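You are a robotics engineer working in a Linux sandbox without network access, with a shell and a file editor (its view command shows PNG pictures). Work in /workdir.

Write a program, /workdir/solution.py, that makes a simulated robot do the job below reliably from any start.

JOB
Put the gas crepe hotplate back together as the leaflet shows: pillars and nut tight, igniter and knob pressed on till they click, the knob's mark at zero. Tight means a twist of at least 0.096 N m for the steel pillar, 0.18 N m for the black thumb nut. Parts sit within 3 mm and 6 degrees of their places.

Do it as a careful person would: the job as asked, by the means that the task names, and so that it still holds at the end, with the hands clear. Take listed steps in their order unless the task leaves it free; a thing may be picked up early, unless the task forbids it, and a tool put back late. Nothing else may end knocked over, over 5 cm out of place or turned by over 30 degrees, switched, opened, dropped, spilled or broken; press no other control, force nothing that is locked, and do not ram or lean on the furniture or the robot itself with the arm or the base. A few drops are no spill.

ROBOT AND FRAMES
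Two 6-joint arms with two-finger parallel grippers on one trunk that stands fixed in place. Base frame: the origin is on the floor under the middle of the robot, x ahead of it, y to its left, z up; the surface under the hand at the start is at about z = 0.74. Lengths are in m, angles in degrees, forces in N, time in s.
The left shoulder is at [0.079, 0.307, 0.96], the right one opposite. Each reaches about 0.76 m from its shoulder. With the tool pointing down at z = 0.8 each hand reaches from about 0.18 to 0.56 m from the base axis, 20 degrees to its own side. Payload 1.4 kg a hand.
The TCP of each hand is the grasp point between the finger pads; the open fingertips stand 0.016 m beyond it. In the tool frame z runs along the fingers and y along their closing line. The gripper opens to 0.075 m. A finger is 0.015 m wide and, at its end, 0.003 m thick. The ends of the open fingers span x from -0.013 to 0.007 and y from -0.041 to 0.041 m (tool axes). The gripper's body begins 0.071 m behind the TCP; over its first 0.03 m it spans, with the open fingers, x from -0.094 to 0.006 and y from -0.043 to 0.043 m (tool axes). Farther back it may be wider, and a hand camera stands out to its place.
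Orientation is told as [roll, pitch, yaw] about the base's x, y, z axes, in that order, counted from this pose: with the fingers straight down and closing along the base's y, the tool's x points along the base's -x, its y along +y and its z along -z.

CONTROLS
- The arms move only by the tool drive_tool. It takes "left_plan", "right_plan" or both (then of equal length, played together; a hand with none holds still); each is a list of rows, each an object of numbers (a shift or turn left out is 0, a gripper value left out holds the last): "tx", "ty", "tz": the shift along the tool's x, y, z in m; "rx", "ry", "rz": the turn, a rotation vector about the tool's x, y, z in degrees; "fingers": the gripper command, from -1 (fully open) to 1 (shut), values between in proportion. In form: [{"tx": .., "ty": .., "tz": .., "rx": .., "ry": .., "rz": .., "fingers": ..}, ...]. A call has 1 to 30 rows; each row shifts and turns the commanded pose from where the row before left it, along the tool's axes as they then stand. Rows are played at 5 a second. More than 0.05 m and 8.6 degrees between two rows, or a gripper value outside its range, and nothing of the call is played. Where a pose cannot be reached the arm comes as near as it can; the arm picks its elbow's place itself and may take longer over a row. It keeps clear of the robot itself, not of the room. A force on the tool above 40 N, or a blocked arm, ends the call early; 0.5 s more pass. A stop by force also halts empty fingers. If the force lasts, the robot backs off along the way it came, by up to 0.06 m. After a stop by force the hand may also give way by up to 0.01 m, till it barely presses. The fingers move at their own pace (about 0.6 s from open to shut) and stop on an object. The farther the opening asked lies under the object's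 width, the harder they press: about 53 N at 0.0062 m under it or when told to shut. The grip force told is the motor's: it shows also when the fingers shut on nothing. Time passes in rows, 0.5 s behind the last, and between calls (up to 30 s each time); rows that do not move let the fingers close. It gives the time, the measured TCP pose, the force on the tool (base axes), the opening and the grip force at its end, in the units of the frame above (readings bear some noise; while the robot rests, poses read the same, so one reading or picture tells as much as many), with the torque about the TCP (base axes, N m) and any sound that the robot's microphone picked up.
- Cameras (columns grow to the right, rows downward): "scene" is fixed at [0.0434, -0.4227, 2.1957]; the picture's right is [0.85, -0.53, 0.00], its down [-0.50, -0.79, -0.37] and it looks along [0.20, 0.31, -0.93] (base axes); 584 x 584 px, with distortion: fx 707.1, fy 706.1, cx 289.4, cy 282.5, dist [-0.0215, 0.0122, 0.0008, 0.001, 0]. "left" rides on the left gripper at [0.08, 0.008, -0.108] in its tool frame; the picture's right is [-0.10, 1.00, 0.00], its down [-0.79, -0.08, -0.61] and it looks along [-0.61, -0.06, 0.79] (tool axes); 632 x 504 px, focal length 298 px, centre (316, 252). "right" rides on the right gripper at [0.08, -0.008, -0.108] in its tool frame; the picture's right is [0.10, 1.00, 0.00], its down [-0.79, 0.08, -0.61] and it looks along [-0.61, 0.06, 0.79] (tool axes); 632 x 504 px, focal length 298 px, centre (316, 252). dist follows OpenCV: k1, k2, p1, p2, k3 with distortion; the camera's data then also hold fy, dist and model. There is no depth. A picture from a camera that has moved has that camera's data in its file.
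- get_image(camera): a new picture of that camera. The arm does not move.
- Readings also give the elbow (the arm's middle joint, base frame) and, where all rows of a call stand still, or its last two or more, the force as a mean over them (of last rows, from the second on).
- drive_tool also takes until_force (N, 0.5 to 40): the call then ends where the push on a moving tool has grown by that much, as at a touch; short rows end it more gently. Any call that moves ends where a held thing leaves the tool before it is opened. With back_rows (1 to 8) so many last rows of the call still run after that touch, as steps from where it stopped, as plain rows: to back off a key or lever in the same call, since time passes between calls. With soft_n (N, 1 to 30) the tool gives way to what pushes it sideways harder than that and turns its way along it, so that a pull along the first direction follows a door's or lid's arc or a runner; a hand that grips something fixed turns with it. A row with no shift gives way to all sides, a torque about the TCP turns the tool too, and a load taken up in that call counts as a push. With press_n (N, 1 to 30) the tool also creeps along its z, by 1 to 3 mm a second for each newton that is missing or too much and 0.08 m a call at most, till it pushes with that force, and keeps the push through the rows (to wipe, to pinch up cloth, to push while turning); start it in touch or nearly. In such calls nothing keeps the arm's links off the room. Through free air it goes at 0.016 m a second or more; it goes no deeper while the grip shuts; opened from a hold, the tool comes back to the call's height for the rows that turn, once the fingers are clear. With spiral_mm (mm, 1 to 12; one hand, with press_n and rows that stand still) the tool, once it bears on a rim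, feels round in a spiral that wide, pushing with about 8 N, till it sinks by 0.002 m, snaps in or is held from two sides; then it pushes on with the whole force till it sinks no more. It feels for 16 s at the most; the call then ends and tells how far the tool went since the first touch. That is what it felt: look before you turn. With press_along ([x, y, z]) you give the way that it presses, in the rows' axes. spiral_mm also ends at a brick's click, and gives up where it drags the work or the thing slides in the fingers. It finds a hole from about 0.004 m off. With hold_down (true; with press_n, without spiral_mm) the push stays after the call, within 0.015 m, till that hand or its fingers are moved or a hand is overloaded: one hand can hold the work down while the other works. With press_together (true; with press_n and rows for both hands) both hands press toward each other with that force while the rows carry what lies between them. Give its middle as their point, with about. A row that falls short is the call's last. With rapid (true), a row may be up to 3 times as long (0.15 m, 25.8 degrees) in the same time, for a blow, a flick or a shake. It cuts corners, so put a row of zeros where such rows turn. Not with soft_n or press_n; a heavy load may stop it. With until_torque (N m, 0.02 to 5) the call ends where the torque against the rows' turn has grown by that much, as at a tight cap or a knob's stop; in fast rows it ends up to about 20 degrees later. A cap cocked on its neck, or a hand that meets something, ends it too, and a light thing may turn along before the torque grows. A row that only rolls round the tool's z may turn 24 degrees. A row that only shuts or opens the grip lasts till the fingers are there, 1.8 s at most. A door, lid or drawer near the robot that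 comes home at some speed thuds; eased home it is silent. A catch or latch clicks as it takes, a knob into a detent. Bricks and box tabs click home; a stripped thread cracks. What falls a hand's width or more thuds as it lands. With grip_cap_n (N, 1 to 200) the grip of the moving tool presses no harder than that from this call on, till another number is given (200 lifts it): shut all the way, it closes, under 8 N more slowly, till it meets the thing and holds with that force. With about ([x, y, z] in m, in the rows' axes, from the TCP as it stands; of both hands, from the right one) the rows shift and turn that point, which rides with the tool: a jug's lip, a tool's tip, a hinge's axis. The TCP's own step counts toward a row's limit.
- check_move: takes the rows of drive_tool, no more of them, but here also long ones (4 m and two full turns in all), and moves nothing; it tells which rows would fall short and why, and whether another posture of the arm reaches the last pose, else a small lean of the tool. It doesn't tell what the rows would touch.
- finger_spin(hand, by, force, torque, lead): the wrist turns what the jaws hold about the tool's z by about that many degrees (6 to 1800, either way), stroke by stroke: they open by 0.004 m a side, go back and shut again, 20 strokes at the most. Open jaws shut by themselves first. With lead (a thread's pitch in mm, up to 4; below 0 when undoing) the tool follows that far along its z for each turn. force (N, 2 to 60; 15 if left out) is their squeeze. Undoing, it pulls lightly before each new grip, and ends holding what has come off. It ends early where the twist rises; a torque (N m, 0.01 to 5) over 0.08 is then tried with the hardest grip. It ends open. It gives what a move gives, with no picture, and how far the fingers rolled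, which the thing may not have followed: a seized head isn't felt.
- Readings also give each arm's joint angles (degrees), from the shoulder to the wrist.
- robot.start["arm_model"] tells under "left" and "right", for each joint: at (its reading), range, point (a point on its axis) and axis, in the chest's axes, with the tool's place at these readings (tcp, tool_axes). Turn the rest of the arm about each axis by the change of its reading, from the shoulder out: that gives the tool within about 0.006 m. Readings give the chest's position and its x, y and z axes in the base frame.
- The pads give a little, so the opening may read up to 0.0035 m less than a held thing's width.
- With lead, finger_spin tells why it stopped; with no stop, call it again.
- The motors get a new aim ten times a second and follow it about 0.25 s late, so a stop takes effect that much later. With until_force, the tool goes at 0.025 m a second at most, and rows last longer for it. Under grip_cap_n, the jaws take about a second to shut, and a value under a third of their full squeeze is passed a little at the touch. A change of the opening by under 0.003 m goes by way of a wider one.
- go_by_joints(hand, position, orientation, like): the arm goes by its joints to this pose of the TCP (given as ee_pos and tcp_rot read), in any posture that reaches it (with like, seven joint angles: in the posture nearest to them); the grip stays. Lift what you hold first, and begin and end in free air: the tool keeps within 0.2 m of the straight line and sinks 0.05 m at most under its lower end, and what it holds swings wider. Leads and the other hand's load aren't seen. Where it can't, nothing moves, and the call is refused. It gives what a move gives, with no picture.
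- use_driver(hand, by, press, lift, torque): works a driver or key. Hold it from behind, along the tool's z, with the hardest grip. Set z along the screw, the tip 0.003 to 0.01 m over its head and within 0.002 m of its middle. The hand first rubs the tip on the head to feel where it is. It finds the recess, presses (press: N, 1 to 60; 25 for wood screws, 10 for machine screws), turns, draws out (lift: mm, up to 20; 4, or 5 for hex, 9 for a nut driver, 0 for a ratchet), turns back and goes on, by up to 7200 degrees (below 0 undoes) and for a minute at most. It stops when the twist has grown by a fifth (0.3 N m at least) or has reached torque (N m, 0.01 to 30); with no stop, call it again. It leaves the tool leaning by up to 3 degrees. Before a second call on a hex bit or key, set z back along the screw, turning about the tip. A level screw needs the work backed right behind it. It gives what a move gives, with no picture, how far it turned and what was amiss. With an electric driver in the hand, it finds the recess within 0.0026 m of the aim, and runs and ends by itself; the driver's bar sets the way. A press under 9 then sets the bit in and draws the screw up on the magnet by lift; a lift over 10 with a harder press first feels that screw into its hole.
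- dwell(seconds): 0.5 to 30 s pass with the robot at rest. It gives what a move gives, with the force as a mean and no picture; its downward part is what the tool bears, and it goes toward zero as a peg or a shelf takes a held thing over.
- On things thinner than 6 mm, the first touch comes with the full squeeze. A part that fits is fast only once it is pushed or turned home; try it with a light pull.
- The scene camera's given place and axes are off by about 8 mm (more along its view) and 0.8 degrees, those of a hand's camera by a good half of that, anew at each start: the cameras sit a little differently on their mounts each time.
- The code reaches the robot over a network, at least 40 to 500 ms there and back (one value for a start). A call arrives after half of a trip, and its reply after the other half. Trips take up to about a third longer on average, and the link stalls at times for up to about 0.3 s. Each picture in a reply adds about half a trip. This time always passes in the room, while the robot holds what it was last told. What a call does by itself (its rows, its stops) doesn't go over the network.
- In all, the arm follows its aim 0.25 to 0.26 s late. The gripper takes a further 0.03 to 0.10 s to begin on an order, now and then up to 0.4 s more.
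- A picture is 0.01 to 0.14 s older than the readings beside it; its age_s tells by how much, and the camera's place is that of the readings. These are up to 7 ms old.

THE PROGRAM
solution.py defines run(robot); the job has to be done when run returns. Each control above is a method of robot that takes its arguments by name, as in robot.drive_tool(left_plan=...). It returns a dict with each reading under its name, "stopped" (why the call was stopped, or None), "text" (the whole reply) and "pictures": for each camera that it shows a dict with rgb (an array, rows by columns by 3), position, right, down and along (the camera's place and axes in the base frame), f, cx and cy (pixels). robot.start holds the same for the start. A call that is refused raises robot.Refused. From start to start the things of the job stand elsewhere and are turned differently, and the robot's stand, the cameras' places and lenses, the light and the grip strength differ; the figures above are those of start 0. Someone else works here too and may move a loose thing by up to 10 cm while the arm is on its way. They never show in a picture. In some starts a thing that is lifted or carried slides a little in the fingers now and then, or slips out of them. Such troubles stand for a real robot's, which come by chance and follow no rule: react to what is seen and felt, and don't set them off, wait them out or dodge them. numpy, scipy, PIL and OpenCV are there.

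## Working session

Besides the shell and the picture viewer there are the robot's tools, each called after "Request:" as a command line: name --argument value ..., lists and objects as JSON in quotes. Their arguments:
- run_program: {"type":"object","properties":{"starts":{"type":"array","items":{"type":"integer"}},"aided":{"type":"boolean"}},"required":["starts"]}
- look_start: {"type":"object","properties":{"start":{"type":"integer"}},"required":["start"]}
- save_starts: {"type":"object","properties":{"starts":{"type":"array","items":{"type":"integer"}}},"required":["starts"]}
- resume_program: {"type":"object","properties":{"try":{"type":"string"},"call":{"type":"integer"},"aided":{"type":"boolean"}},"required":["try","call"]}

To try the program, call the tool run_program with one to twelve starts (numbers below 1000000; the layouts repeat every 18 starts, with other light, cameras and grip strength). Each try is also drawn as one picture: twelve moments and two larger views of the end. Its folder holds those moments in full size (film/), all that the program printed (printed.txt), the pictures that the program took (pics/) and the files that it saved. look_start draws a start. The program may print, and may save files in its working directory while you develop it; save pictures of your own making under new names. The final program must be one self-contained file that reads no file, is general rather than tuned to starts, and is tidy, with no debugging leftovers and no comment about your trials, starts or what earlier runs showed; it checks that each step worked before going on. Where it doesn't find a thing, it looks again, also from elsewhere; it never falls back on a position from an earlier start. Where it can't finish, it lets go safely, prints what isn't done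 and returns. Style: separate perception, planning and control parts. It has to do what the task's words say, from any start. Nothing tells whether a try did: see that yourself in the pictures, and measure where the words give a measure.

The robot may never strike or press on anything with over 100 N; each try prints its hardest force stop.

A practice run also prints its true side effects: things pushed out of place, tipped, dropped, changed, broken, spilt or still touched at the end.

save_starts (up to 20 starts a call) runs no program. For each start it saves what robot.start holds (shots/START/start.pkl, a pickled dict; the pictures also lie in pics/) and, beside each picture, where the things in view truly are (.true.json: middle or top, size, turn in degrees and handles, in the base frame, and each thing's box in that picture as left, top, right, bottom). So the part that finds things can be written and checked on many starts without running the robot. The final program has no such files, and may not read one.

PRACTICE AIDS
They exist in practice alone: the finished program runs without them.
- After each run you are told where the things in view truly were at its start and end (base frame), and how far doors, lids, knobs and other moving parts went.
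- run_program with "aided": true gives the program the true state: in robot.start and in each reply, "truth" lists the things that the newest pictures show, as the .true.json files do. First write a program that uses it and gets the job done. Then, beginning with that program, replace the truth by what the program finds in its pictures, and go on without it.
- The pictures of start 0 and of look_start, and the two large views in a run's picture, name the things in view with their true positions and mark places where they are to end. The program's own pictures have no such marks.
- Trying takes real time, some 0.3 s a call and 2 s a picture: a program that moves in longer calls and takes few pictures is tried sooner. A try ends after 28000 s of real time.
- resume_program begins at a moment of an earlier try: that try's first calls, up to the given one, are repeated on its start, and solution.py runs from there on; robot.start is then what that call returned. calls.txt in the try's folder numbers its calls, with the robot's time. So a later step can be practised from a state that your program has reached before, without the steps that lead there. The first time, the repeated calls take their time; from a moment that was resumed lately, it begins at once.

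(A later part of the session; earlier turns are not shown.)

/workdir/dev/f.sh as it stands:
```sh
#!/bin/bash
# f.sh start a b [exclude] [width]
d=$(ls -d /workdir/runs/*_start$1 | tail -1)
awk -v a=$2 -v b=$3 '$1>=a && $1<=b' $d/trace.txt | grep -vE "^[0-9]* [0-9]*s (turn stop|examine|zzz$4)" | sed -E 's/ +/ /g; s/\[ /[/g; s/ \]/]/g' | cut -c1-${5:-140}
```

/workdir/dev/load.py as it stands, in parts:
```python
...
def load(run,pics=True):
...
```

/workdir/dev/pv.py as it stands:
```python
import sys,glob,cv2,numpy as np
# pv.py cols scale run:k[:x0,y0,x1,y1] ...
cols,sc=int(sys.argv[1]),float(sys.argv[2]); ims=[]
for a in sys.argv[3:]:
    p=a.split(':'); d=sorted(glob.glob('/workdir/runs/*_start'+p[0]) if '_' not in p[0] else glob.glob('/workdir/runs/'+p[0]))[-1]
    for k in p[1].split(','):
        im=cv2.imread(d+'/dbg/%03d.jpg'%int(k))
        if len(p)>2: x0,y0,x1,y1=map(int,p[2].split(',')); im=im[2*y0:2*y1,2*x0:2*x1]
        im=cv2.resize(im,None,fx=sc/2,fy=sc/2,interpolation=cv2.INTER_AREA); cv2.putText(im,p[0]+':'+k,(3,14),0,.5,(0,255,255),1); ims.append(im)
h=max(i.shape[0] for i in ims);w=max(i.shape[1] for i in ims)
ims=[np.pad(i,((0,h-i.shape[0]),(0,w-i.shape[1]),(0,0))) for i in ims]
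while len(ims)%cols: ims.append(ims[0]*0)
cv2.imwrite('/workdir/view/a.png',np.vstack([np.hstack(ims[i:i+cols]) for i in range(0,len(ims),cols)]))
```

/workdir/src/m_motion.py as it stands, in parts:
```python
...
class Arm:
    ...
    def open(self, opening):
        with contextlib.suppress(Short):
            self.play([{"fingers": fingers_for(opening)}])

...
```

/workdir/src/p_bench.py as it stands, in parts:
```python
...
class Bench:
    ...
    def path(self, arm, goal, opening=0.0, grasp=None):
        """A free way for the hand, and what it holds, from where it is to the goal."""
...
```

```bash
cd /workdir; cat src/a_kin.py | sed -n 60,213p
```

```text
def heading(v):
    return math.degrees(math.atan2(v[1], v[0]))


def bearing(deg):
    return np.array([math.cos(math.radians(deg)), math.sin(math.radians(deg)), 0.0])


def angle_between(a, b):
    return math.degrees(math.acos(float(np.clip(unit(a) @ unit(b), -1, 1))))


def turn_onto(a, b):
    """The smallest rotation that takes direction a to direction b."""
    return rot_vec(unit(np.cross(a, b)) * angle_between(a, b))


class Pose:
    """A rigid transform: position p and axes R."""

    def __init__(self, p=(0.0, 0.0, 0.0), R=None):
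        self.p = np.array(p, float)
        self.R = np.eye(3) if R is None else np.array(R, float)

    def __matmul__(self, other):
        return Pose(self.p + self.R @ other.p, self.R @ other.R)

    def inv(self):
        return Pose(-self.R.T @ self.p, self.R.T)

    def apply(self, points):
        return np.asarray(points, float) @ self.R.T + self.p

    def shifted(self, by):
        return Pose(self.p + by, self.R)

    def raised(self, by):
        return Pose(self.p + UP * by, self.R)

    def turned(self, R, about):
        return Pose(about + R @ (self.p - about), R @ self.R)

    def nudged(self, x):
        """Shifted by x[:3] (mm) and turned by x[3:] (degrees), both in the parent's axes."""
        return Pose(self.p + np.asarray(x[:3]) / 1000, rot_vec(x[3:6]) @ self.R)

    def minus(self, other):
        """The nudge that leads from other to this pose."""
        return np.r_[(self.p - other.p) * 1000, vec_of(self.R @ other.R.T)]

    def blend(self, other, t):
        return self.nudged(other.minus(self) * t)

    @property
    def yaw(self):
        return heading(self.R[:, 0])

    @property
    def tilt(self):
        return angle_between(self.R[:, 2], UP)

    @property
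    def lies(self):
        return 45 < self.tilt < 135


def arm_base(hand):
    return np.array([0.06, 0.3 * SIDE[hand], 0.96])


def nearest_hand(point):
    return "left" if point[1] > 0 else "right"


def forward(hand, q):
    """The tool's pose for six joint angles."""
    s = SIDE[hand]
    swivel = rot_z(-s * q[0])
    elbow = arm_base(hand) + swivel[:, 0] * 0.02 + swivel @ rot_y(q[1])[:, 2] * UPPER_ARM
    knuckle = elbow + swivel @ rot_y(q[1] + q[2] - 90) @ FOREARM
    pitched = swivel @ rot_y(q[1] + q[2] + q[3] - 180)
    R = pitched @ rot_x(s * (q[4] - 90)) @ rot_z(s * q[5]) @ TOOL_DOWN
    return Pose(knuckle - pitched[:, 2] * WRIST_LINK + R @ WRIST_TO_TCP, R)


def inverse(hand, tool):
    """Joint angles (elbow up) for a tool pose; a pose too far off gives the stretched arm."""
    s = SIDE[hand]
    w = tool.p - tool.R @ WRIST_TO_TCP - arm_base(hand)
    swivel = heading(w)
    M = rot_z(-swivel) @ tool.R @ TOOL_DOWN
    pitch = math.degrees(math.atan2(M[0, 2], M[2, 2]))
    lean = -math.degrees(math.asin(float(np.clip(M[1, 2], -1, 1))))
    roll = math.degrees(math.atan2(M[1, 0], M[1, 1]))
    ahead = math.hypot(w[0], w[1]) - 0.02 + WRIST_LINK * math.sin(math.radians(pitch))
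    above = w[2] + WRIST_LINK * math.cos(math.radians(pitch))
    c = (ahead ** 2 + above ** 2 - UPPER_ARM ** 2 - FOREARM_LENGTH ** 2) / (2 * UPPER_ARM * FOREARM_LENGTH)
    c = min(1.0, max(-1.0, c))
    bend = math.acos(c)
    q2 = math.degrees(math.atan2(ahead, above)
                      - math.atan2(FOREARM_LENGTH * math.sin(bend), UPPER_ARM + FOREARM_LENGTH * c))
    q3 = math.degrees(bend) + FOREARM_BEND
    return np.array([-s * swivel, q2, q3, pitch + 180 - q2 - q3, 90 + s * lean, s * roll])


def clamped(q):
    return np.clip(q, JOINT_RANGE[:, 0] + 0.8, JOINT_RANGE[:, 1] - 0.8)


def joint_margin(q):
    """Degrees left to the nearest joint limit or to the stretched elbow."""
    return float(min((q - JOINT_RANGE[:, 0]).min(), (JOINT_RANGE[:, 1] - q).min(), (q[2] - FOREARM_BEND - 8) / 2))


class Linkage:
    """An arm's true kinematics, between its joint readings and the tool's real pose.

    The errors are six joint offsets, and the shift (mm) and tilt (degrees) of the arm's footing.
    The drift is what a picture has shown of the remaining error at the present place."""

    TIP = Pose([0.0006, 0.0, 0.0018])

    def __init__(self, hand, errors, drift=Pose()):
        self.hand, self.offsets = hand, errors[:6]
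        tilted = Pose().turned(rot_vec([errors[8], errors[9] - 0.8, 0]), arm_base(hand))
        self.footing = drift @ tilted.shifted([0.002 + errors[6] / 1000, errors[7] / 1000, 0])
        self.unfooting, self.untip = self.footing.inv(), self.TIP.inv()

    def deviation(self, q):
        """True minus read angles: the offsets and the sag under the arm's own weight."""
        upper, fore, lean, side, roll = np.radians([q[1], q[1] + q[2] - FOREARM_BEND, 180 - q[1] - q[2] - q[3], q[4] - 90, q[5]])
        wrist = math.sin(lean) - 0.1 * math.cos(lean) * math.cos(roll)
        return self.offsets + [0, 0.2 + 0.34 * (math.sin(upper) + 0.6 * math.sin(fore) + 0.17 * math.sin(lean)), 0.18,
                               0.58 * wrist + 0.15 * math.tanh(12 * wrist), -0.38 * math.cos(lean) * math.sin(side), 0]

    def pose(self, q):
        return self.footing @ forward(self.hand, q + self.deviation(q)) @ self.TIP

    def joints(self, pose):
        q = inverse(self.hand, self.unfooting @ pose @ self.untip)
        return q - self.deviation(q - self.offsets)


def read_pose(reply, hand):
    roll, pitch, yaw = reply[hand + "_tcp_rot"]
    return Pose(reply[hand + "_ee_pos"], rot_z(yaw) @ rot_y(pitch) @ rot_x(roll) @ TOOL_DOWN)


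def tool_axes(yaw, lean=0.0):
    """Axes of a tool whose fingers lean by so many degrees from straight down toward the heading yaw."""
    return rot_z(yaw) @ rot_y(-lean) @ TOOL_DOWN
```

```bash
cd /workdir/dev; sed -n 1,30p ../src/a_kin.py; cat rec.py | head -60; ./f.sh 211 305 331 '' 230; cat z16.py
```

```text
# ======================================================================================
# Geometry and kinematics
# ======================================================================================

UP = np.array([0.0, 0.0, 1.0])
TOOL_DOWN = np.diag([-1.0, 1.0, -1.0])
HANDS = ("left", "right")
SIDE = {"left": 1.0, "right": -1.0}
OTHER = {"left": "right", "right": "left"}
JOINT_RANGE = np.array([[-148, 173], [-88, 118], [2, 175], [-88, 88], [2, 178], [-118, 118]], float)
UPPER_ARM = 0.264
FOREARM = np.array([0.245, 0.0, 0.06])
FOREARM_LENGTH = float(np.linalg.norm(FOREARM))
FOREARM_BEND = math.degrees(math.atan2(FOREARM[2], FOREARM[0]))
WRIST_LINK = 0.074
WRIST_TO_TCP = np.array([0.044, 0.0, 0.1664])
MAX_OPENING = 0.075


def rot_x(deg):
    c, s = math.cos(math.radians(deg)), math.sin(math.radians(deg))
    return np.array([[1, 0, 0], [0, c, -s], [0, s, c]])


def rot_y(deg):
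    c, s = math.cos(math.radians(deg)), math.sin(math.radians(deg))
    return np.array([[c, 0, s], [0, 1, 0], [-s, 0, c]])


def rot_z(deg):
import pickle, time as _time, os
class Rec:
    """development wrapper: logs every call and reply; can replay the calls of an earlier try first"""
    def __init__(s,robot,replay=None,upto=0):
        s._r=robot; s.start=robot.start; s.Refused=robot.Refused; s._f=open('log.pkl','wb'); s.n=0; s.t=0; s.truth=[]; s.old=[]; s.upto=upto
        if replay:
            with open(replay,'rb') as f:
                while True:
                    try: e=pickle.load(f)
                    except Exception: break
                    if e[1]!='note' and e[0]<=upto: s.old.append(e)
            for e in s.old:
                for c in e[3]['pictures'].values(): c['rgb']=cv2.imdecode(c['rgb'],1)
            s.start=s.old[0][3]
        s._put('start',{},s.start)
    def _put(s,name,kw,r):
        s.t=r.get('time_s',s.t); s.truth=r.get('truth',s.truth)
        r=dict(r); r.pop('arm_model',None)
        r['pictures']={c:{**p,'rgb':cv2.imencode('.png',p['rgb'])[1]} for c,p in r.get('pictures',{}).items()}
        pickle.dump((s.n,name,kw,r,_time.time()),s._f); s._f.flush()
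    def note(s,**kw): s._put('note',kw,{})
    def __getattr__(s,name):
        f=getattr(s._r,name)
        def g(**kw):
            s.n+=1
            if s.n<=s.upto:
                e=s.old[s.n]; assert e[1]==name,(s.n,e[1],name)
                s._put(name,e[2],e[3])
                if 'refused' in e[3]: raise s.Refused(e[3]['refused'])
                return e[3]
            try: r=f(**kw)
            except s.Refused as e: s._put(name,kw,{'refused':str(e)}); raise
            s._put(name,kw,r); return r
        return g
305 784s stroke 1072 True 0 -0.08 [1. -0.7 -4.7 -0.2 0.2 -1.] 16.6 49.7 z40 
307 789s stroke 1080 True 0 -0.12 [0.8 -1.2 -3.6 0.2 0.4 2.1] 17.2 50.4 z40 
311 794s check True 0.77/67 [0.4 -0.2 -0.3 -0.1 -0.2 -0.] tru [0.2 -0.9 -0.3] T0 Y-33 z40 #27
311 794s == white igniter right True cost 1.6 lean 20/20 [402.2 128.3 740.4] 
313 801s watch 0.94/64 [3.3 -1.8 2. -0.1 0.6 -0.] tru [4.5 2.9 0.5] T0 Y167 z0 #28
315 804s watch 0.95/62 [-0.4 -0.6 0.6 -0. 0.1 -0.] tru [4.1 2.4 1.2] T0 Y167 z0 #29
316 808s down [-0.4 -0.8 -1.1 -0.1 0.2 0.] q [52. 63.7 49.9 45.6 96.3 32.2] 
317 808s centre 0.84/60 [-1.1 0.3 -0.2 -0.1 0.1 0.] #30
318 810s grip 15.0 29.3 
319 810s in hand 0.45|0.72/33 [5.4 0.5 -0.1 0.7 -7.4 0.3] SLID apart 4.9 rise -0.1 #31
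320 812s lifted [-0.9 -2.5 -8.7 -0.6 0.5 -0.1] [0.3, 0.7, -1.9] 
322 817s in hand 0.72|0.72/34 [-0.1 0. 0.2 0.1 -0.4 -0.1] apart 0.0 rise 0.2 #32
322 817s sight True drift [0.7 1.1 -0.4 -0.2 -0.1 -0.] part [-0.8 -0.2 35.8 -0.3 -0.3 -0.1] tru [2.5 0.2 -4.7] T6 Y147 z79 
324 820s in hand 0.59|0.62/23 [-0.2 -0. 0.1 -0.1 0.1 0.1] apart 0.9 rise 0.1 #33
324 820s sight True drift [1. 0.7 -0.2 -0.1 -0.1 -0.1] part [-0. -0.8 20.2 -0.1 0.1 0.] tru [1.6 -0.6 -4.3] T7 Y147 z64 
325 824s over [-0.1 -0.2 16.2 0. 0.1 -0.] q [28. 37.6 84.4 43.2 92.7 27.8] 
326 825s lower 7.2 [1.2 0.2 8.8 0. -0. -0.] 
327 827s lower -0.2 [1.6 -0.3 7.5 0.2 -0.2 -0.2] 
328 829s bear [1. -0.4 7.4 0. -0.1 -0.1] 
329 832s dab [-1.1 0.4] [-0.6 0.2] [-0.4 -0. 7.8] 
330 834s pressed [-0.3 -0.6 7.4 -0.2 -0. -0.] 
331 837s dab [-1.2 1.2] [-0.6 0.6] [0.1 0.6 7.7] 
import sys,pickle,glob,numpy as np
np.set_printoptions(precision=1,suppress=True,linewidth=170)
run=sorted(glob.glob('/workdir/runs/*_start'+sys.argv[1]))[-1]; a,b=int(sys.argv[2]),int(sys.argv[3]); names=sys.argv[4:] 
with open(run+'/log.pkl','rb') as f:
    while True:
        try: n,name,kw,r,t=pickle.load(f)
        except Exception: break
        if n>b: break
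        if n>=a and name!='note':
            h='left' if 'left_plan' in kw or kw.get('camera')=='left' else 'right'
            s='%d %s %s'%(n,name[:5],h[0])
            if name=='drive_tool': s+=' %d rows %s q%s F%s w%.1f %s %s'%(len(kw[h+'_plan']),np.array(r.get(h+'_ee_pos',0))*1000,np.array(r.get(h+'_joint angles',0))[[0,1,3,4,5,6]].round().astype(int),np.array(r.get(h+'_wrist_force',0)).round().astype(int),r.get(h+'_width',0)*1000,str(r.get('stopped') or '')[:60],r.get('heard') or '')
            for x in r.get('truth') or []:
                if name=='get_image' and any(k in x['name'] for k in names): s+=' | %s T%d z%.0f'%((np.array(x['centre'])*1000).astype(int),x['tilt'],x['foot_top_z'][0]*1000-740)
            print(s)
```

```bash
cd /workdir/dev; cat > z40.py <<'E'
import sys,pickle,glob,numpy as np
np.set_printoptions(precision=1,suppress=True,linewidth=190)
run=sorted(glob.glob('/workdir/runs/*_start'+sys.argv[1]))[-1]; a,b=int(sys.argv[2]),int(sys.argv[3]); rows=len(sys.argv)>4
with open(run+'/log.pkl','rb') as f:
    while True:
        try: n,name,kw,r,t=pickle.load(f)
        except Exception: break
        if n>b: break
        if n>=a and name=='drive_tool':
            h='left' if 'left_plan' in kw else 'right'
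            print(n,len(kw[h+'_plan']),np.array(r.get(h+'_ee_pos',0))*1000,r.get(h+'_tcp_rot'),np.array(r.get(h+'_joint angles',0)),r.get(h+'_wrist_force'),'w%.1f'%(r.get(h+'_width',0)*1000),r.get('stopped'),[str(r[k])[:200] for k in r if 'reach' in k],r.get('heard',''))
            if rows:
                for x in kw[h+'_plan'][:int(sys.argv[4])]: print('    ',np.array([x.get(k,0)*(1000 if k[0]=='t' else 1) for k in ('tx','ty','tz','rx','ry','rz')]))
E
python3 z40.py 211 380 391 ; python3 z40.py 211 383 388 12; python3 pv.py 3 0.5 211:30,31,32
```

```text
380 1 [ 490.9 -463.9  786.3] [-1.4, 5.5, 28.0] [-15.4  63.9   0.   52.3  66.8  94.8 -43.3] [10.6, -3.7, -0.3] w14.5 None [] 
382 4 [ 490.4 -463.3  811.4] [-1.3, 5.7, 28.0] [-15.3  62.4   0.   49.5  71.3  94.8 -43.2] [-5.6, 2.2, -1.2] w14.5 None [] 
383 30 [484.8 -70.5 859.7] [7.5, -0.4, 0.4] [24.  63.6  0.  35.4 77.7 83.3 23.7] [-13.4, -4.6, -4.0] w14.5 None [] 
384 2 [488.5 -68.7 862.5] [8.0, -1.2, 0.4] [24.  63.7  0.  34.4 77.6 83.1 23.8] [-1.5, 1.1, -2.8] w14.5 None [] 
386 11 [461.5 -79.8 847.5] [5.5, 5.4, 0.4] [23.9 63.1  0.  40.1 79.5 82.8 23.6] [5.2, 2.5, -1.7] w14.5 None ['row 2 (row 2: joint 4 at its end (1 is at the shoulder); short by 0.006 m and 3.0 degrees)'] 
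387 30 [458.3 -81.2 850.6] [5.3, 5.6, 0.4] [24.  62.1  0.  41.3 79.6 82.9 23.6] [-1.0, -1.0, -2.1] w14.5 None ['row 1 (row 1: joint 4 at its end (1 is at the shoulder); short by 0.018 m and 0.0 degrees)'] 
388 30 [457.3 -80.7 855.2] [5.4, 5.4, 0.5] [24.1 61.3  0.  41.7 79.7 82.9 23.6] [8.9, 4.4, -2.1] w14.5 None ['row 1 (row 1: joint 4 at its end (1 is at the shoulder); short by 0.018 m and 0.0 degrees)'] 
389 30 [456.  -81.2 858.8] [5.4, 5.3, 0.5] [24.1 60.6  0.  42.2 79.9 82.9 23.6] [10.0, 4.2, -2.2] w14.5 None ['row 1 (row 1: joint 4 at its end (1 is at the shoulder); short by 0.018 m and 0.0 degrees)'] 
390 30 [457.3 -81.2 861.4] [5.6, 4.9, 0.5] [24.  60.4  0.  41.9 79.9 82.9 23.6] [5.7, 2.9, -2.4] w14.5 None ['row 1 (row 1: joint 4 at its end (1 is at the shoulder); short by 0.017 m and 0.0 degrees)'] 
391 30 [454.2 -83.3 865.4] [5.5, 5.3, 0.4] [24.  59.4  0.  43.1 80.2 82.9 23.6] [2.0, -0.1, -0.7] w14.5 None ['row 1 (row 1: joint 4 at its end (1 is at the shoulder); short by 0.016 m and 0.0 degrees)'] 
383 30 [484.8 -70.5 859.7] [7.5, -0.4, 0.4] [24.  63.6  0.  35.4 77.7 83.3 23.7] [-13.4, -4.6, -4.0] w14.5 None [] 
     [  1.8   0.  -19.2  -0.1   0.2  -0. ]
     [  2.3  -0.4 -23.9  -0.   -0.   -0. ]
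     [  2.9   0.3 -23.8   0.   -0.    0. ]
     [ -0.3  -1.2 -22.1   1.8  -2.    0.2]
     [ -1.4  -2.  -22.5   2.   -2.2   0.3]
     [0. 0. 0. 0. 0. 0.]
     [-19.2  22.5  -1.6  -0.6  -0.8   2.1]
     [-17.1  24.2  -1.3  -0.7  -0.7   2.1]
     [-15.   25.7  -1.   -0.8  -0.6   2.1]
     [-12.6  27.   -0.7  -0.9  -0.5   2.1]
     [-10.2  28.1  -0.4  -1.   -0.4   2.1]
     [-7.7 28.9 -0.1 -1.  -0.3  2.1]
384 2 [488.5 -68.7 862.5] [8.0, -1.2, 0.4] [24.  63.7  0.  34.4 77.6 83.1 23.8] [-1.5, 1.1, -2.8] w14.5 None [] 
     [-1.  -0.  -1.3 -0.5 -0.2 -0.2]
     [0.4 0.  0.6 0.2 0.1 0.1]
386 11 [461.5 -79.8 847.5] [5.5, 5.4, 0.4] [23.9 63.1  0.  40.1 79.5 82.8 23.6] [5.2, 2.5, -1.7] w14.5 None ['row 2 (row 2: joint 4 at its end (1 is at the shoulder); short by 0.006 m and 3.0 degrees)'] 
     [14.6 -6.8  5.6  1.5  4.   0.4]
     [14.1 -6.5  5.5  1.5  4.   0.4]
     [1.8 0.  2.3 0.9 0.4 0.3]
     [-3.3 -0.1 -4.4 -1.6 -0.7 -0.5]
     [ 3.  -0.   3.9  1.4  0.7  0.5]
     [-2.5 -0.1 -3.4 -1.2 -0.6 -0.4]
     [2.2 0.  2.9 1.1 0.5 0.4]
     [-1.8 -0.  -2.4 -0.9 -0.4 -0.3]
     [1.4 0.  1.9 0.7 0.3 0.2]
     [-1.1 -0.  -1.4 -0.5 -0.2 -0.2]
     [0.4 0.  0.6 0.2 0.1 0.1]
387 30 [458.3 -81.2 850.6] [5.3, 5.6, 0.4] [24.  62.1  0.  41.3 79.6 82.9 23.6] [-1.0, -1.0, -2.1] w14.5 None ['row 1 (row 1: joint 4 at its end (1 is at the shoulder); short by 0.018 m and 0.0 degrees)'] 
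     [  3.    1.5 -21.9   0.    0.    0. ]
     [  6.3  -0.5 -21.3  -0.2  -0.4  -0.1]
     [  1.    1.6 -20.2  -0.9  -2.1  -0.3]
     [ -2.5   3.  -20.2  -1.2  -2.7  -0.4]
     [0. 0. 0. 0. 0. 0.]
     [-11.3 -27.5  -2.5   0.9  -0.7  -2.9]
     [ -8.5 -28.6  -2.2   1.   -0.5  -2.9]
     [ -5.7 -29.3  -1.9   1.   -0.4  -2.9]
     [ -2.8 -29.8  -1.6   1.1  -0.2  -2.9]
     [  0.1 -30.   -1.3   1.1  -0.1  -2.9]
     [  3.1 -29.8  -1.1   1.1   0.1  -2.9]
     [  6.  -29.3  -0.8   1.    0.2  -2.9]
388 30 [457.3 -80.7 855.2] [5.4, 5.4, 0.5] [24.1 61.3  0.  41.7 79.7 82.9 23.6] [8.9, 4.4, -2.1] w14.5 None ['row 1 (row 1: joint 4 at its end (1 is at the shoulder); short by 0.018 m and 0.0 degrees)'] 
     [  2.1   1.8 -21.2   0.    0.    0. ]
     [  3.8   0.5 -20.2  -0.4  -0.8  -0.1]
     [ -1.2   2.4 -19.3  -1.   -2.4  -0.3]
     [  1.2   1.3 -19.9  -0.9  -2.   -0.3]
     [0. 0. 0. 0. 0. 0.]
     [ -8.9 -27.   -2.5   0.9  -0.7  -4.9]
     [ -5.6 -28.   -2.2   1.   -0.5  -4.9]
     [ -2.2 -28.5  -1.9   1.1  -0.3  -4.9]
     [  1.3 -28.5  -1.7   1.1  -0.1  -4.9]
     [  4.7 -28.   -1.4   1.1   0.1  -4.9]
     [  8.  -27.   -1.1   1.1   0.2  -4.9]
     [ 11.1 -25.6  -0.9   1.    0.4  -4.9]
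```

```bash
cd /workdir/dev; ./f.sh 211 0 200 '' 200 | grep -E "calibrate|survey"; for s in 200 201 202 203 204 205 206 207 208 209 210; do ./f.sh $s 0 100 '' 200 | grep -E "calibrate"; done; python3 - <<'E'
import pickle,glob
for p in sorted(glob.glob('/workdir/shots/*/start.pkl'))[:2]:
    s=pickle.load(open(p,'rb'))
    m=s['arm_model']['right']
    print([(j['at'],j['range']) for j in m['joints']] if 'joints' in m else m)
E
python3 - <<'E'
import pickle,glob,numpy as np
for d in sorted(glob.glob('/workdir/runs/02[34]_start*')):
    mx={'left':[], 'right':[]}
    with open(d+'/log.pkl','rb') as f:
        while True:
            try: n,name,kw,r,t=pickle.load(f)
            except Exception: break
            if name=='drive_tool':
                for h in mx:
                    if h+'_joint angles' in r: mx[h].append(r[h+'_joint angles'])
    print(d[-3:],*['%s %.1f %.1f'%(h,np.array(v)[:,4].min(),np.array(v)[:,4].max()) for h,v in mx.items()])
E
```

```text
13 19s calibrate left 5 [0.1 -0.3 0.4 0.7 0.9 1.9 0.4 -0.3 -0.1 -0. -0.5 1.4 -3.7 -0.5 -0.1 0.3] 
48 80s calibrate right 5 [0.5 0.3 0. 3.6 3.2 -1. 2.8 0.3 0.2 0. 0.3 -1.7 5. 0.3 -0.2 0.1] 
92 165s survey 18 table 740.4 [547.2 -90.3 740.4] 1.4 lea 0.54 pla 0.75 shi 0.39 bur 0.37 boa 0.53 sle 0.44 nut 0.60 kno 0.40 pil 0.62 pil 0.53 pil 0.49 ign 0.46 cap 0.60 cap 0.58 cap 0.54 cap 0.47 ca
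13 18s calibrate left 5 [1.3 -0.5 -0. -2.5 1.4 -0.6 -8.2 -1. -0.2 -0. -3. 1.2 -1.2 0. 0. -0.1] 
46 76s calibrate right 5 [-0.2 -0.2 0.2 0.7 1.4 -2.6 -0.3 0.3 0.1 0.1 -6.7 -1.1 5.7 0.1 0.1 -0.1] 
13 18s calibrate left 5 [-0.1 -0.1 0.2 -1.4 -1.1 1.3 -0.4 0.3 0.2 -0.1 -1.6 0.9 2.9 -0. 0.7 0.1] 
46 79s calibrate right 5 [-0.5 -0.2 0.3 -0.3 -1.7 3.4 2.5 -3.3 0.2 0. 6.6 -6.8 -5.8 0. -0.2 0.2] 
13 22s calibrate left 5 [-0.1 -0.1 -0.1 4.4 0.6 0.1 6.2 -0.8 -0. 0. -6.4 1.3 2.4 0.2 -0. -0.1] 
46 88s calibrate right 5 [0.2 -0.2 -0. 0.1 -1.3 -1.7 -4.4 -2. 0.1 -0. 8.2 1.8 1.3 -0.4 -0. -0.2] 
13 19s calibrate left 5 [0. 0. 0.2 1. -2.3 4.6 2. 0. 0.1 -0. 2.6 -0.7 1.4 -0.1 0.2 -0.1] 
46 82s calibrate right 5 [-0.4 -0.1 0.2 2.2 -0.6 0.8 0.8 -3.7 -0.1 -0. -1. -1.2 -3.7 0.2 -0. 0.1] 
13 24s calibrate left 5 [-0.1 -0.1 -0. 0. -1.5 4.4 -0.1 0.2 0.1 -0. 3.2 -2.5 -4.9 -0.3 0.1 -0.1] 
46 87s calibrate right 5 [-0.3 -0.3 0.5 1.1 0.1 -0.5 1.6 -2.3 0.1 0. -0. 1.6 5.5 -0.4 -0.2 0.2] 
13 25s calibrate left 5 [0.1 -0. -0.4 -1.9 0.7 2.2 -2.9 0.1 0.1 -0. -1.8 -3.5 -2.3 0. 0.2 -0.1] 
50 105s calibrate right 5 [0.1 -0.1 0.4 0.2 1.3 1. 3.7 -0.8 -0.1 -0.2 0.4 -1.2 -0.3 -0.3 -0.2 0.1] 
13 21s calibrate left 5 [0.3 -0.2 0.1 1.5 3.9 1.1 0. -0.8 -0.2 0. -1.1 0.5 -0.3 -0. 0. -0.2] 
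46 94s calibrate right 5 [0.4 -0.4 0.4 -0.3 -0.3 -1.7 0.1 1.6 -0.2 -0.2 -1.5 6.4 5.1 0. -0.3 -0.2] 
13 23s calibrate left 5 [0. -0.2 0.4 -1.4 1.2 -0.9 -1.9 0. 0.1 -0.2 -6.7 -2.2 4.3 -0.3 -0.3 0.1] 
46 93s calibrate right 5 [0. -0. 0.3 0.7 -0.6 -3.9 4.5 0.6 -0.1 -0.1 -7.2 -5.7 3.3 0.4 -0. -0.] 
13 18s calibrate left 5 [-0.2 -0.2 0. -2. -2.2 -0.1 -1.4 0.4 0.1 -0.2 2.3 -1.1 -8.8 -0.1 -0. -0.1] 
48 75s calibrate right 5 [-0.3 -0.1 0. -1.2 -1.2 3.3 -0.2 -3.9 -0. 0. 2. -1.8 -5.4 -0.1 0.2 0.2] 
13 18s calibrate left 5 [-0.2 -0.2 0.4 0.7 -1.2 -0.6 1. 0.1 0. -0.2 5. -1.2 -1.3 0.2 -0.2 -0.2] 
46 81s calibrate right 5 [-0.4 -0.2 0.6 1.8 -0.9 -3.3 3.9 -0.4 -0.2 -0.2 -1.8 2.2 1.8 0.5 0.6 0.1] 
15 25s calibrate left 5 [0.2 -0.1 -0.3 -3. -0.4 1.9 -1.9 -0.5 0.1 -0.1 0. -1.2 -5.3 -0. 0. 0.1] 
48 91s calibrate right 5 [-1.1 -0.2 0.4 -0.8 -3.5 0.1 6.3 -3. -0.2 -0.2 4.2 2.1 -1.1 0.2 -0.2 -0.1] 
{'at': [12.87, 8.86, 0.0, 95.53, 75.42, 89.66, 12.88], 'range': [[-148.0, 173.0], [-88.0, 118.0], [0.0, 0.0], [2.0, 175.0], [-88.0, 88.0], [2.0, 178.0], [-118.0, 118.0]], 'point': [[0.06, -0.3, -0.0409], [0.0795, -0.2955, 0.0], [0.0795, -0.2955, 0.0], [0.1191, -0.2865, 0.2609], [0.365, -0.2303, 0.2581], [0.4038, -0.2214, 0.1842], [0.3653, -0.23, 0.1488]], 'axis': [[0.0, 0.0, 1.0], [-0.2228, 0.9749, 0.0], [0.0, 0.0, 0.0], [-0.2228, 0.9749, 0.0], [-0.2228, 0.9749, 0.0], [-0.9749, -0.2228, -0.0033], [0.0019, 0.0065, -1.0]], 'slides': [False, False, False, False, False, False, False], 'tcp': [0.3216, -0.2292, 0.0177], 'tool_axes': [[-1.0, 0.0002, -0.0019], [0.0002, 1.0, 0.0065], [0.0019, 0.0065, -1.0]]}
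{'at': [43.87, 16.49, 0.0, 86.18, 76.94, 90.15, 43.72], 'range': [[-148.0, 173.0], [-88.0, 118.0], [0.0, 0.0], [2.0, 175.0], [-88.0, 88.0], [2.0, 178.0], [-118.0, 118.0]], 'point': [[0.06, -0.3, -0.0409], [0.0744, -0.2861, 0.0], [0.0744, -0.2861, 0.0], [0.1284, -0.2342, 0.2531], [0.3103, -0.0594, 0.2579], [0.3391, -0.0317, 0.1842], [0.3109, -0.059, 0.1486]], 'axis': [[0.0, 0.0, 1.0], [-0.693, 0.721, 0.0], [0.0, 0.0, 0.0], [-0.693, 0.721, 0.0], [-0.693, 0.721, 0.0], [-0.721, -0.693, -0.0068], [0.0068, 0.0028, -1.0]], 'slides': [False, False, False, False, False, False, False], 'tcp': [0.2678, -0.0587, 0.0173], 'tool_axes': [[-1.0, -0.0024, -0.0068], [-0.0025, 1.0, 0.0027], [0.0068, 0.0028, -1.0]]}Traceback (most recent call last):
  File "<stdin>", line 4, in <module>
FileNotFoundError: [Errno 2] No such file or directory: '/workdir/runs/023_start181/log.pkl'
```

```bash
cd /workdir/dev; python3 - <<'E'
import pickle,glob,numpy as np,os
for d in sorted(glob.glob('/workdir/runs/02[234]_start*')):
    if not os.path.exists(d+'/log.pkl'): continue
    mx={'left':[], 'right':[]}; shorts=[]
    with open(d+'/log.pkl','rb') as f:
        while True:
            try: n,name,kw,r,t=pickle.load(f)
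            except Exception: break
            if name=='drive_tool':
                for h in mx:
                    if h+'_joint angles' in r: mx[h].append(r[h+'_joint angles'])
                s=[str(r[k]) for k in r if 'reach' in k]
                if s:
                    h='left' if 'left_plan' in kw else 'right'
                    shorts.append((n,h[0],s[0].split(':')[1][:28],np.round(r[h+'_joint angles'],0)[[3,4,5,6]].tolist()))
    print(d[-3:],*['%s %.1f %.1f'%(h,np.array(v)[:,4].min(),np.array(v)[:,4].max()) for h,v in mx.items()],shorts[:3])
E
./f.sh 211 370 385 '' 200 | head -3; python3 pv.py 3 0.5 211:30,31,32,40
```

```text
163 left 20.9 80.9 right 16.0 82.6 []
164 left 18.6 82.0 right 24.8 77.4 []
165 left 12.6 82.2 right 34.5 82.2 []
167 left 25.3 83.6 right 12.2 80.7 []
170 left 13.9 83.1 right 15.8 82.4 []
174 left 24.4 87.8 right 17.2 82.5 []
175 left 15.1 82.9 right 26.3 81.7 []
177 left 19.8 88.5 right 34.5 81.6 []
200 left -50.0 83.3 right -37.7 82.3 []
201 left -24.4 87.4 right -22.2 87.4 []
202 left 3.8 81.2 right -50.9 86.7 []
203 left 26.9 87.1 right 10.2 83.0 []
204 left 2.9 86.6 right -46.0 82.3 []
205 left 16.8 83.7 right 12.4 82.4 []
206 left -57.8 87.2 right 5.2 83.7 []
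207 left -49.9 85.4 right -15.0 86.9 []
208 left 19.3 86.9 right -26.4 86.8 []
209 left 19.3 86.5 right -53.7 81.5 []
210 left -7.4 87.4 right 16.7 84.1 []
211 left 18.2 81.2 right 15.6 82.1 [(386, 'r', ' joint 4 at its end (1 is at', [40.0, 80.0, 83.0, 24.0]), (387, 'r', ' joint 4 at its end (1 is at', [41.0, 80.0, 83.0, 24.0]), (388, 'r', ' joint 4 at its end (1 is at', [42.0, 80.0, 83.0, 24.0])]
370 916s body 3 3 [541.9 -90.8 743.2] 1.4997493484272582 
370 916s == white igniter right True cost 1.8 lean 10/10 [480. -460. 742.3] 
372 922s watch 0.93/60 [-1.1 -2.5 0.3 -0.1 0.3 -0.] tru [-0.4 -4.3 -0.1] T0 Y165 z0 #36
```

View /workdir/dev/view/a.png

```text
The path /workdir/dev/view/a.png does not exist. Please provide a valid path.
```

```bash
cd /workdir/dev; cat pv.py | tail -5; python3 - <<'E'
import pickle,glob,numpy as np,os
np.set_printoptions(precision=1,suppress=True,linewidth=190)
with open(glob.glob('/workdir/runs/024_start211')[0]+'/log.pkl','rb') as f:
    while True:
        n,name,kw,r,t=pickle.load(f)
        if n>420: break
        if n>=382 and name=='drive_tool' and 'right_plan' in kw:
            print(n,len(kw['right_plan']),r['time_s'],np.array(r['right_joint angles']),r['right_moment'],r['right_wrist_force'])
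            if n in(383,386): print(r['text'][:900])
        if n==416: break
E
```

```text
        im=cv2.resize(im,None,fx=sc/2,fy=sc/2,interpolation=cv2.INTER_AREA); cv2.putText(im,p[0]+':'+k,(3,14),0,.5,(0,255,255),1); ims.append(im)
h=max(i.shape[0] for i in ims);w=max(i.shape[1] for i in ims)
ims=[np.pad(i,((0,h-i.shape[0]),(0,w-i.shape[1]),(0,0))) for i in ims]
while len(ims)%cols: ims.append(ims[0]*0)
cv2.imwrite('/workdir/view/a.png',np.vstack([np.hstack(ims[i:i+cols]) for i in range(0,len(ims),cols)]))
382 4 941.1 [-15.3  62.4   0.   49.5  71.3  94.8 -43.2] [-0.03, -0.07, 0.0] [-5.6, 2.2, -1.2]
383 30 948.1 [24.  63.6  0.  35.4 77.7 83.3 23.7] [0.32, -0.75, -0.04] [-13.4, -4.6, -4.0]
time_s: 948.1
left_ee_pos: [0.246, 0.46, 0.9794]
left_tcp_rot: [-0.7, -0.7, 38.9]
left_wrist_force: [0.1, 0.4, -0.3]
left_moment: [0.02, -0.01, 0.03]
left_width: 0.0297
left_gripper_force: 0.1
left_joint angles: [-40.8, 3.1, 0.0, 101.4, 74.8, 89.3, -2.0]
left_elbow: [0.0856, 0.3241, 1.2242]
right_ee_pos: [0.4848, -0.0705, 0.8597]
right_tcp_rot: [7.5, -0.4, 0.4]
right_wrist_force: [-13.4, -4.6, -4.0]
right_moment: [0.32, -0.75, -0.04]
right_width: 0.0145
right_gripper_force: 29.9
right_joint angles: [24.0, 63.6, 0.0, 35.4, 77.7, 83.3, 23.7]
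right_elbow: [0.2937, -0.1994, 1.0772]
right joints allow a turn about the tool's z of: [90.0, -140.0]
chest position: [0.0002, -0.0001, 0.96]
chest axes: [[1.0, 0.0, 0.0], [0.0, 1.0, 0.0], [0.0, 0.0, 1.0]]
384 2 949.2 [24.  63.7  0.  34.4 77.6 83.1 23.8] [0.26, -0.65, -0.01] [-1.5, 1.1, -2.8]
386 11 950.6 [23.9 63.1  0.  40.1 79.5 82.8 23.6] [0.27, -0.6, 0.04] [5.2, 2.5, -1.7]
time_s: 950.6
left_ee_pos: [0.2461, 0.4599, 0.9794]
left_tcp_rot: [-0.7, -0.7, 38.8]
left_wrist_force: [-0.6, -0.4, 0.3]
left_moment: [0.02, 0.03, -0.02]
left_width: 0.0297
left_gripper_force: 0.0
left_joint angles: [-40.8, 3.1, 0.0, 101.4, 74.8, 89.3, -2.0]
left_elbow: [0.0856, 0.3241, 1.2242]
right_ee_pos: [0.4615, -0.0798, 0.8475]
right_tcp_rot: [5.5, 5.4, 0.4]
right_wrist_force: [5.2, 2.5, -1.7]
right_moment: [0.27, -0.6, 0.04]
right_width: 0.0145
right_gripper_force: 29.2
right_joint angles: [23.9, 63.1, 0.0, 40.1, 79.5, 82.8, 23.6]
right_elbow: [0.2913, -0.197, 1.0786]
right hand out of reach, approached as far as the arm can: row 2 (row 2: joint 4 at its end (1 is at the shoulder); short by 0.006 m and 3.0 degrees)
right joints allow a turn about the tool's z of: [90.0, -10.0]
chest position: [0.0002, -0.0001, 0.96]
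chest axes: [[1.0, 0.0, 0.0], [0.0, 1.0, 0.0], [0.0, 0.0, 1.0]]
387 30 951.7 [24.  62.1  0.  41.3 79.6 82.9 23.6] [0.29, -0.62, 0.0] [-1.0, -1.0, -2.1]
388 30 952.9 [24.1 61.3  0.  41.7 79.7 82.9 23.6] [0.23, -0.52, 0.04] [8.9, 4.4, -2.1]
389 30 954.1 [24.1 60.6  0.  42.2 79.9 82.9 23.6] [0.2, -0.48, 0.02] [10.0, 4.2, -2.2]
390 30 955.2 [24.  60.4  0.  41.9 79.9 82.9 23.6] [0.25, -0.58, -0.01] [5.7, 2.9, -2.4]
391 30 956.3 [24.  59.4  0.  43.1 80.2 82.9 23.6] [0.21, -0.54, -0.04] [2.0, -0.1, -0.7]
392 12 958.3 [24.1 58.5  0.  43.9 80.3 82.9 23.7] [0.31, -0.55, -0.07] [-10.9, -4.7, -3.1]
393 2 959.4 [23.9 58.4  0.  43.8 80.3 82.8 23.8] [0.23, -0.56, 0.0] [-1.7, -0.4, -1.7]
395 12 960.6 [23.9 57.6  0.  43.7 80.5 82.8 24.1] [0.25, -0.54, -0.01] [4.6, 2.0, -0.9]
396 2 961.7 [23.9 57.6  0.  43.6 80.5 82.8 24. ] [0.2, -0.57, 0.03] [-0.1, -0.6, -1.8]
398 13 962.9 [23.9 56.6  0.  44.8 80.7 82.8 24. ] [0.21, -0.5, 0.01] [0.9, -0.2, -1.7]
399 2 964.0 [23.9 56.6  0.  44.8 80.7 82.8 24. ] [0.24, -0.49, -0.04] [0.6, 0.7, -1.9]
401 29 966.9 [24.  55.5  0.  45.3 80.8 82.7 23.8] [0.26, -0.62, -0.04] [-12.0, -4.5, -4.5]
402 1 968.3 [23.8 55.7  0.  45.  80.8 82.7 23.9] [0.21, -0.51, 0.01] [-1.3, -0.4, -1.7]
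403 1 969.4 [23.9 55.7  0.  45.1 80.8 82.7 23.9] [0.21, -0.5, -0.02] [-1.4, -0.3, -2.0]
404 11 970.5 [23.9 55.7  0.  45.1 80.8 82.7 24.4] [0.25, -0.54, -0.01] [-1.2, -0.6, -2.5]
405 1 971.3 [23.9 55.7  0.  45.1 80.8 82.7 24.4] [0.25, -0.5, 0.02] [-1.5, 0.0, -1.9]
406 1 972.2 [23.9 55.7  0.  45.1 80.8 82.7 24.4] [0.27, -0.53, 0.0] [-2.1, -0.6, -2.9]
407 11 973.1 [23.9 55.5  0.  45.3 80.9 82.7 24.4] [0.21, -0.45, 0.0] [7.9, 3.4, -1.5]
408 1 974.0 [23.9 55.5  0.  45.3 80.9 82.7 24.4] [0.23, -0.5, 0.01] [1.3, 0.8, -1.7]
409 1 974.9 [23.9 55.5  0.  45.3 80.9 82.7 24.4] [0.27, -0.53, 0.05] [0.6, -0.2, -2.2]
410 11 976.0 [24.1 54.3  0.  46.7 81.2 83.1 24.6] [0.26, -0.45, 0.0] [0.9, 0.3, -1.1]
411 1 976.9 [24.1 54.3  0.  46.7 81.2 83.1 24.6] [0.28, -0.46, -0.01] [1.6, 0.3, -1.4]
412 1 977.7 [24.1 54.3  0.  46.7 81.2 83.1 24.6] [0.22, -0.42, 0.0] [1.6, 0.6, -1.8]
413 11 978.6 [24.1 54.   0.  47.2 81.3 83.1 25. ] [0.21, -0.43, -0.02] [1.2, 0.4, -1.5]
414 1 979.5 [24.1 54.   0.  47.2 81.3 83.1 25. ] [0.25, -0.45, 0.03] [0.1, -0.1, -2.1]
415 1 980.4 [24.1 54.   0.  47.2 81.3 83.1 25. ] [0.26, -0.48, 0.03] [1.7, 1.1, -2.3]
416 11 981.5 [24.3 53.3  0.  47.7 81.5 83.5 25.2] [0.25, -0.42, 0.01] [1.6, -0.8, -1.0]
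```

```bash
cd /workdir/dev; cat > z41.py <<'E'
import pickle,glob,numpy as np,os
np.set_printoptions(precision=1,suppress=True,linewidth=190)
out=[]
for d in sorted(glob.glob('/workdir/runs/*_start*')):
    if not os.path.exists(d+'/log.pkl'): continue
    with open(d+'/log.pkl','rb') as f:
        while True:
            try: n,name,kw,r,t=pickle.load(f)
            except Exception: break
            if name=='drive_tool' and 'refused' not in r:
                h='left' if 'left_plan' in kw else 'right'
                q=np.array(r[h+'_joint angles'])[[0,1,3,4,5,6]]
                out.append((int(d.split('start')[-1]),n,h=='left',*q,*r[h+'_moment'],*r[h+'_wrist_force']))
out=np.array(out,float); np.save('/tmp/allq.npy',out)
print(len(out))
m=(out[:,6]>76)&(out[:,5]<60)&(out[:,0]!=211)
for x in out[m][np.argsort(-out[m][:,6])][:40]: print(x[:3].astype(int),x[3:9],'%.2f'%np.hypot(x[9],x[10]),x[12:])
print()
m=(out[:,6]>84)
for x in out[m][np.argsort(out[m][:,5])][:20]: print(x[:3].astype(int),x[3:9],'%.2f'%np.hypot(x[9],x[10]),x[12:])
E
python3 z41.py;  python3 pv.py 2 0.7 211:30,31,32,40
```

```text
10980
[100 337   1] [ 27.9  71.6  22.7  89.5  71.8 -88.1] 0.10 [ 7.7 -4.4  0.7]
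[100 273   1] [ 28.   71.1  24.4  89.2  71.6 -88.2] 0.15 [ 8.2 -4.   0.7]
[100 281   1] [ 28.   71.   24.5  89.1  71.4 -88.4] 0.11 [ 8.7 -4.1  1.5]
[100 347   1] [ 32.4  63.3  28.8  88.4 111.8  85.4] 0.02 [ 0.5  0.5 -0.3]
[100 346   1] [ 32.4  63.3  28.8  88.4 111.8  85.4] 0.02 [-0.1  0.2 -0.6]
[100 330   1] [ 31.8  60.3  30.   88.4 108.8  74.8] 0.09 [ 0.4  0.1 -0.2]
[100 251   1] [ 32.3  63.3  28.4  88.4 111.3  86. ] 0.01 [ 0.6 -0.3  0. ]
[100 332   1] [ 32.3  63.   29.4  88.3 111.7  85.1] 0.00 [ 0.3 -0.9 -0.7]
[96 80  1] [ 6.7 60.1 32.5 88.  91.7 93.9] 0.04 [-8.1  1.4 -3.1]
[100 357   1] [ 32.4  59.   31.8  88.  111.1  85.7] 0.04 [ 1.3 -0.7  0.4]
[96 93  1] [  9.8  61.1  29.1  87.9  91.4 102.2] 0.04 [-2.4  0.2  0.6]
[100 344   1] [ 31.9  59.2  32.2  87.9 109.5  78.4] 0.04 [-1.6  1.3 -1.1]
[100 359   1] [ 31.9  62.9  28.7  87.8 111.2  85.5] 0.05 [ 0.9 -1.3 -0.4]
[100 253   1] [ 31.8  62.7  28.9  87.7 111.2  85.3] 0.04 [-0.8 -0.5  0.1]
[100 247   1] [  6.5  41.8  52.5  87.7 105.5  55.8] 0.01 [ 0.4 -0.2  0.1]
[100 254   1] [ 32.   62.9  29.5  87.7 111.7  85.6] 0.03 [ 4.5 -1.6  0.4]
[100 269   1] [ 28.   69.4  26.2  87.7  71.1 -88.2] 0.22 [-1.6  0.2  0.7]
[101 331   1] [30.7 60.3 32.9 87.6 89.5 -2.2] 0.09 [-6.   4.2 -1. ]
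[100 319   1] [ 32.3  62.3  30.2  87.6 111.7  85.3] 0.00 [0.8 0.6 0.6]
[100 282   1] [ 28.   69.9  24.9  87.6  71.4 -88.3] 0.04 [ 5.5 -3.5  0.4]
[101 307   1] [ 31.7  60.2  32.8  87.6  90.3 -15.4] 0.08 [-2.2  1.6 -0.4]
[100 320   1] [ 32.3  62.3  30.2  87.6 111.7  85.3] 0.03 [ 0.2 -0.8 -1. ]
[201 221   0] [  30.8   57.    34.2   87.4   81.5 -100.4] 0.04 [-1.9  0.3 -0.9]
[201 175   1] [ 22.7  53.9  39.5  87.4 100.2  98.8] 0.02 [ 2.1 -1.7  1.1]
[210 486   1] [ 26.1  58.8  37.9  87.4  99.  -86. ] 0.11 [-10.4   5.2  -3. ]
[100 285   1] [ 28.   69.2  26.6  87.3  71.1 -87.9] 0.17 [-3.1 -0.5 -0.1]
[100 333   1] [ 32.   62.5  29.3  87.3 111.1  85.1] 0.04 [-1.7  0.8 -0.9]
[100 270   1] [ 28.   69.2  25.5  87.3  71.1 -88.2] 0.10 [ 4.4 -1.8  0.6]
[210 649   1] [54.1 47.9 42.  87.3 89.6 -2.9] 0.04 [ 0.3 -0.6  1.2]
[100 243   1] [ 10.6  43.4  49.7  87.3 105.6  59.7] 0.04 [-5.4  1.6 -2. ]
[210 488   1] [ 26.3  58.8  37.8  87.3  99.1 -85.9] 0.03 [-1.1  0.7 -0.9]
[101 295   1] [30.9 60.7 34.3 87.2 90.2  0.1] 0.02 [ 3.2 -1.6  0.6]
[96 81  1] [ 6.6 59.6 33.9 87.2 92.1 94.4] 0.01 [-1.5  0.1 -1.7]
[100 265   1] [ 28.   68.8  26.3  87.2  71.4 -88.1] 0.38 [ 8.7 -5.3  4.5]
[206 269   1] [-40.6  67.2  40.   87.2  72.   34.8] 0.03 [-1.2 -0.6  0.1]
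[100 245   1] [  8.6  42.8  51.4  87.1 105.5  57.8] 0.06 [-2.4 -0.2 -1.6]
[100 317   1] [ 31.9  59.7  31.6  87.1 109.8  78.4] 0.02 [ 0.1  0.3 -0.8]
[100 262   1] [ 28.1  69.7  25.   87.   71.6 -88.3] 0.05 [ 4.5 -2.   1.1]
[100 258   1] [ 28.   68.4  26.6  87.   71.7 -87.9] 0.10 [ 5.5 -2.1  0.7]
[208 372   1] [ 32.3  55.3  35.4  86.9 111.4  80.5] 0.00 [-1.1  0.1 -0.9]

[100 337   1] [ 27.9  71.6  22.7  89.5  71.8 -88.1] 0.10 [ 7.7 -4.4  0.7]
[100 273   1] [ 28.   71.1  24.4  89.2  71.6 -88.2] 0.15 [ 8.2 -4.   0.7]
[101 269   1] [29.7 63.3 24.5 86.2 91.5 11.5] 0.09 [ 1.8 -1.   0.1]
[100 281   1] [ 28.   71.   24.5  89.1  71.4 -88.4] 0.11 [ 8.7 -4.1  1.5]
[100 282   1] [ 28.   69.9  24.9  87.6  71.4 -88.3] 0.04 [ 5.5 -3.5  0.4]
[100 262   1] [ 28.1  69.7  25.   87.   71.6 -88.3] 0.05 [ 4.5 -2.   1.1]
[101 319   1] [ 33.3  63.3  25.4  85.6  89.6 -21.8] 0.04 [ 2.7 -2.1 -0.1]
[101 282   1] [29.3 63.1 25.4 86.2 91.6 18.7] 0.09 [-5.2  2.2 -0.9]
[100 270   1] [ 28.   69.2  25.5  87.3  71.1 -88.2] 0.10 [ 4.4 -1.8  0.6]
[100 269   1] [ 28.   69.4  26.2  87.7  71.1 -88.2] 0.22 [-1.6  0.2  0.7]
[100 265   1] [ 28.   68.8  26.3  87.2  71.4 -88.1] 0.38 [ 8.7 -5.3  4.5]
[ 96 157   1] [ 34.6  60.6  26.3  86.8 107.1  25.9] 0.01 [ 1.7 -1.3 -0.3]
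[100 323   1] [ 27.9  68.5  26.5  86.3  71.7 -88. ] 0.10 [ 6.5 -1.9  1.7]
[100 294   1] [ 27.9  68.7  26.6  86.3  71.3 -88.4] 0.07 [ 5.6 -2.8  0.6]
[100 285   1] [ 28.   69.2  26.6  87.3  71.1 -87.9] 0.17 [-3.1 -0.5 -0.1]
[100 261   1] [ 28.   69.1  26.6  86.6  71.6 -88.3] 0.18 [ 9.3 -4.2  2.2]
[100 258   1] [ 28.   68.4  26.6  87.   71.7 -87.9] 0.10 [ 5.5 -2.1  0.7]
[100 293   1] [ 28.   68.8  26.9  86.5  71.3 -87.8] 0.34 [ 8.8 -5.1  2.6]
[100 277   1] [ 28.   68.1  27.3  86.1  71.5 -87.9] 0.30 [10.4 -4.9  3.9]
[100 301   1] [ 27.9  68.   27.7  86.2  71.1 -88. ] 0.54 [ 8.3 -4.8  2.7]
```

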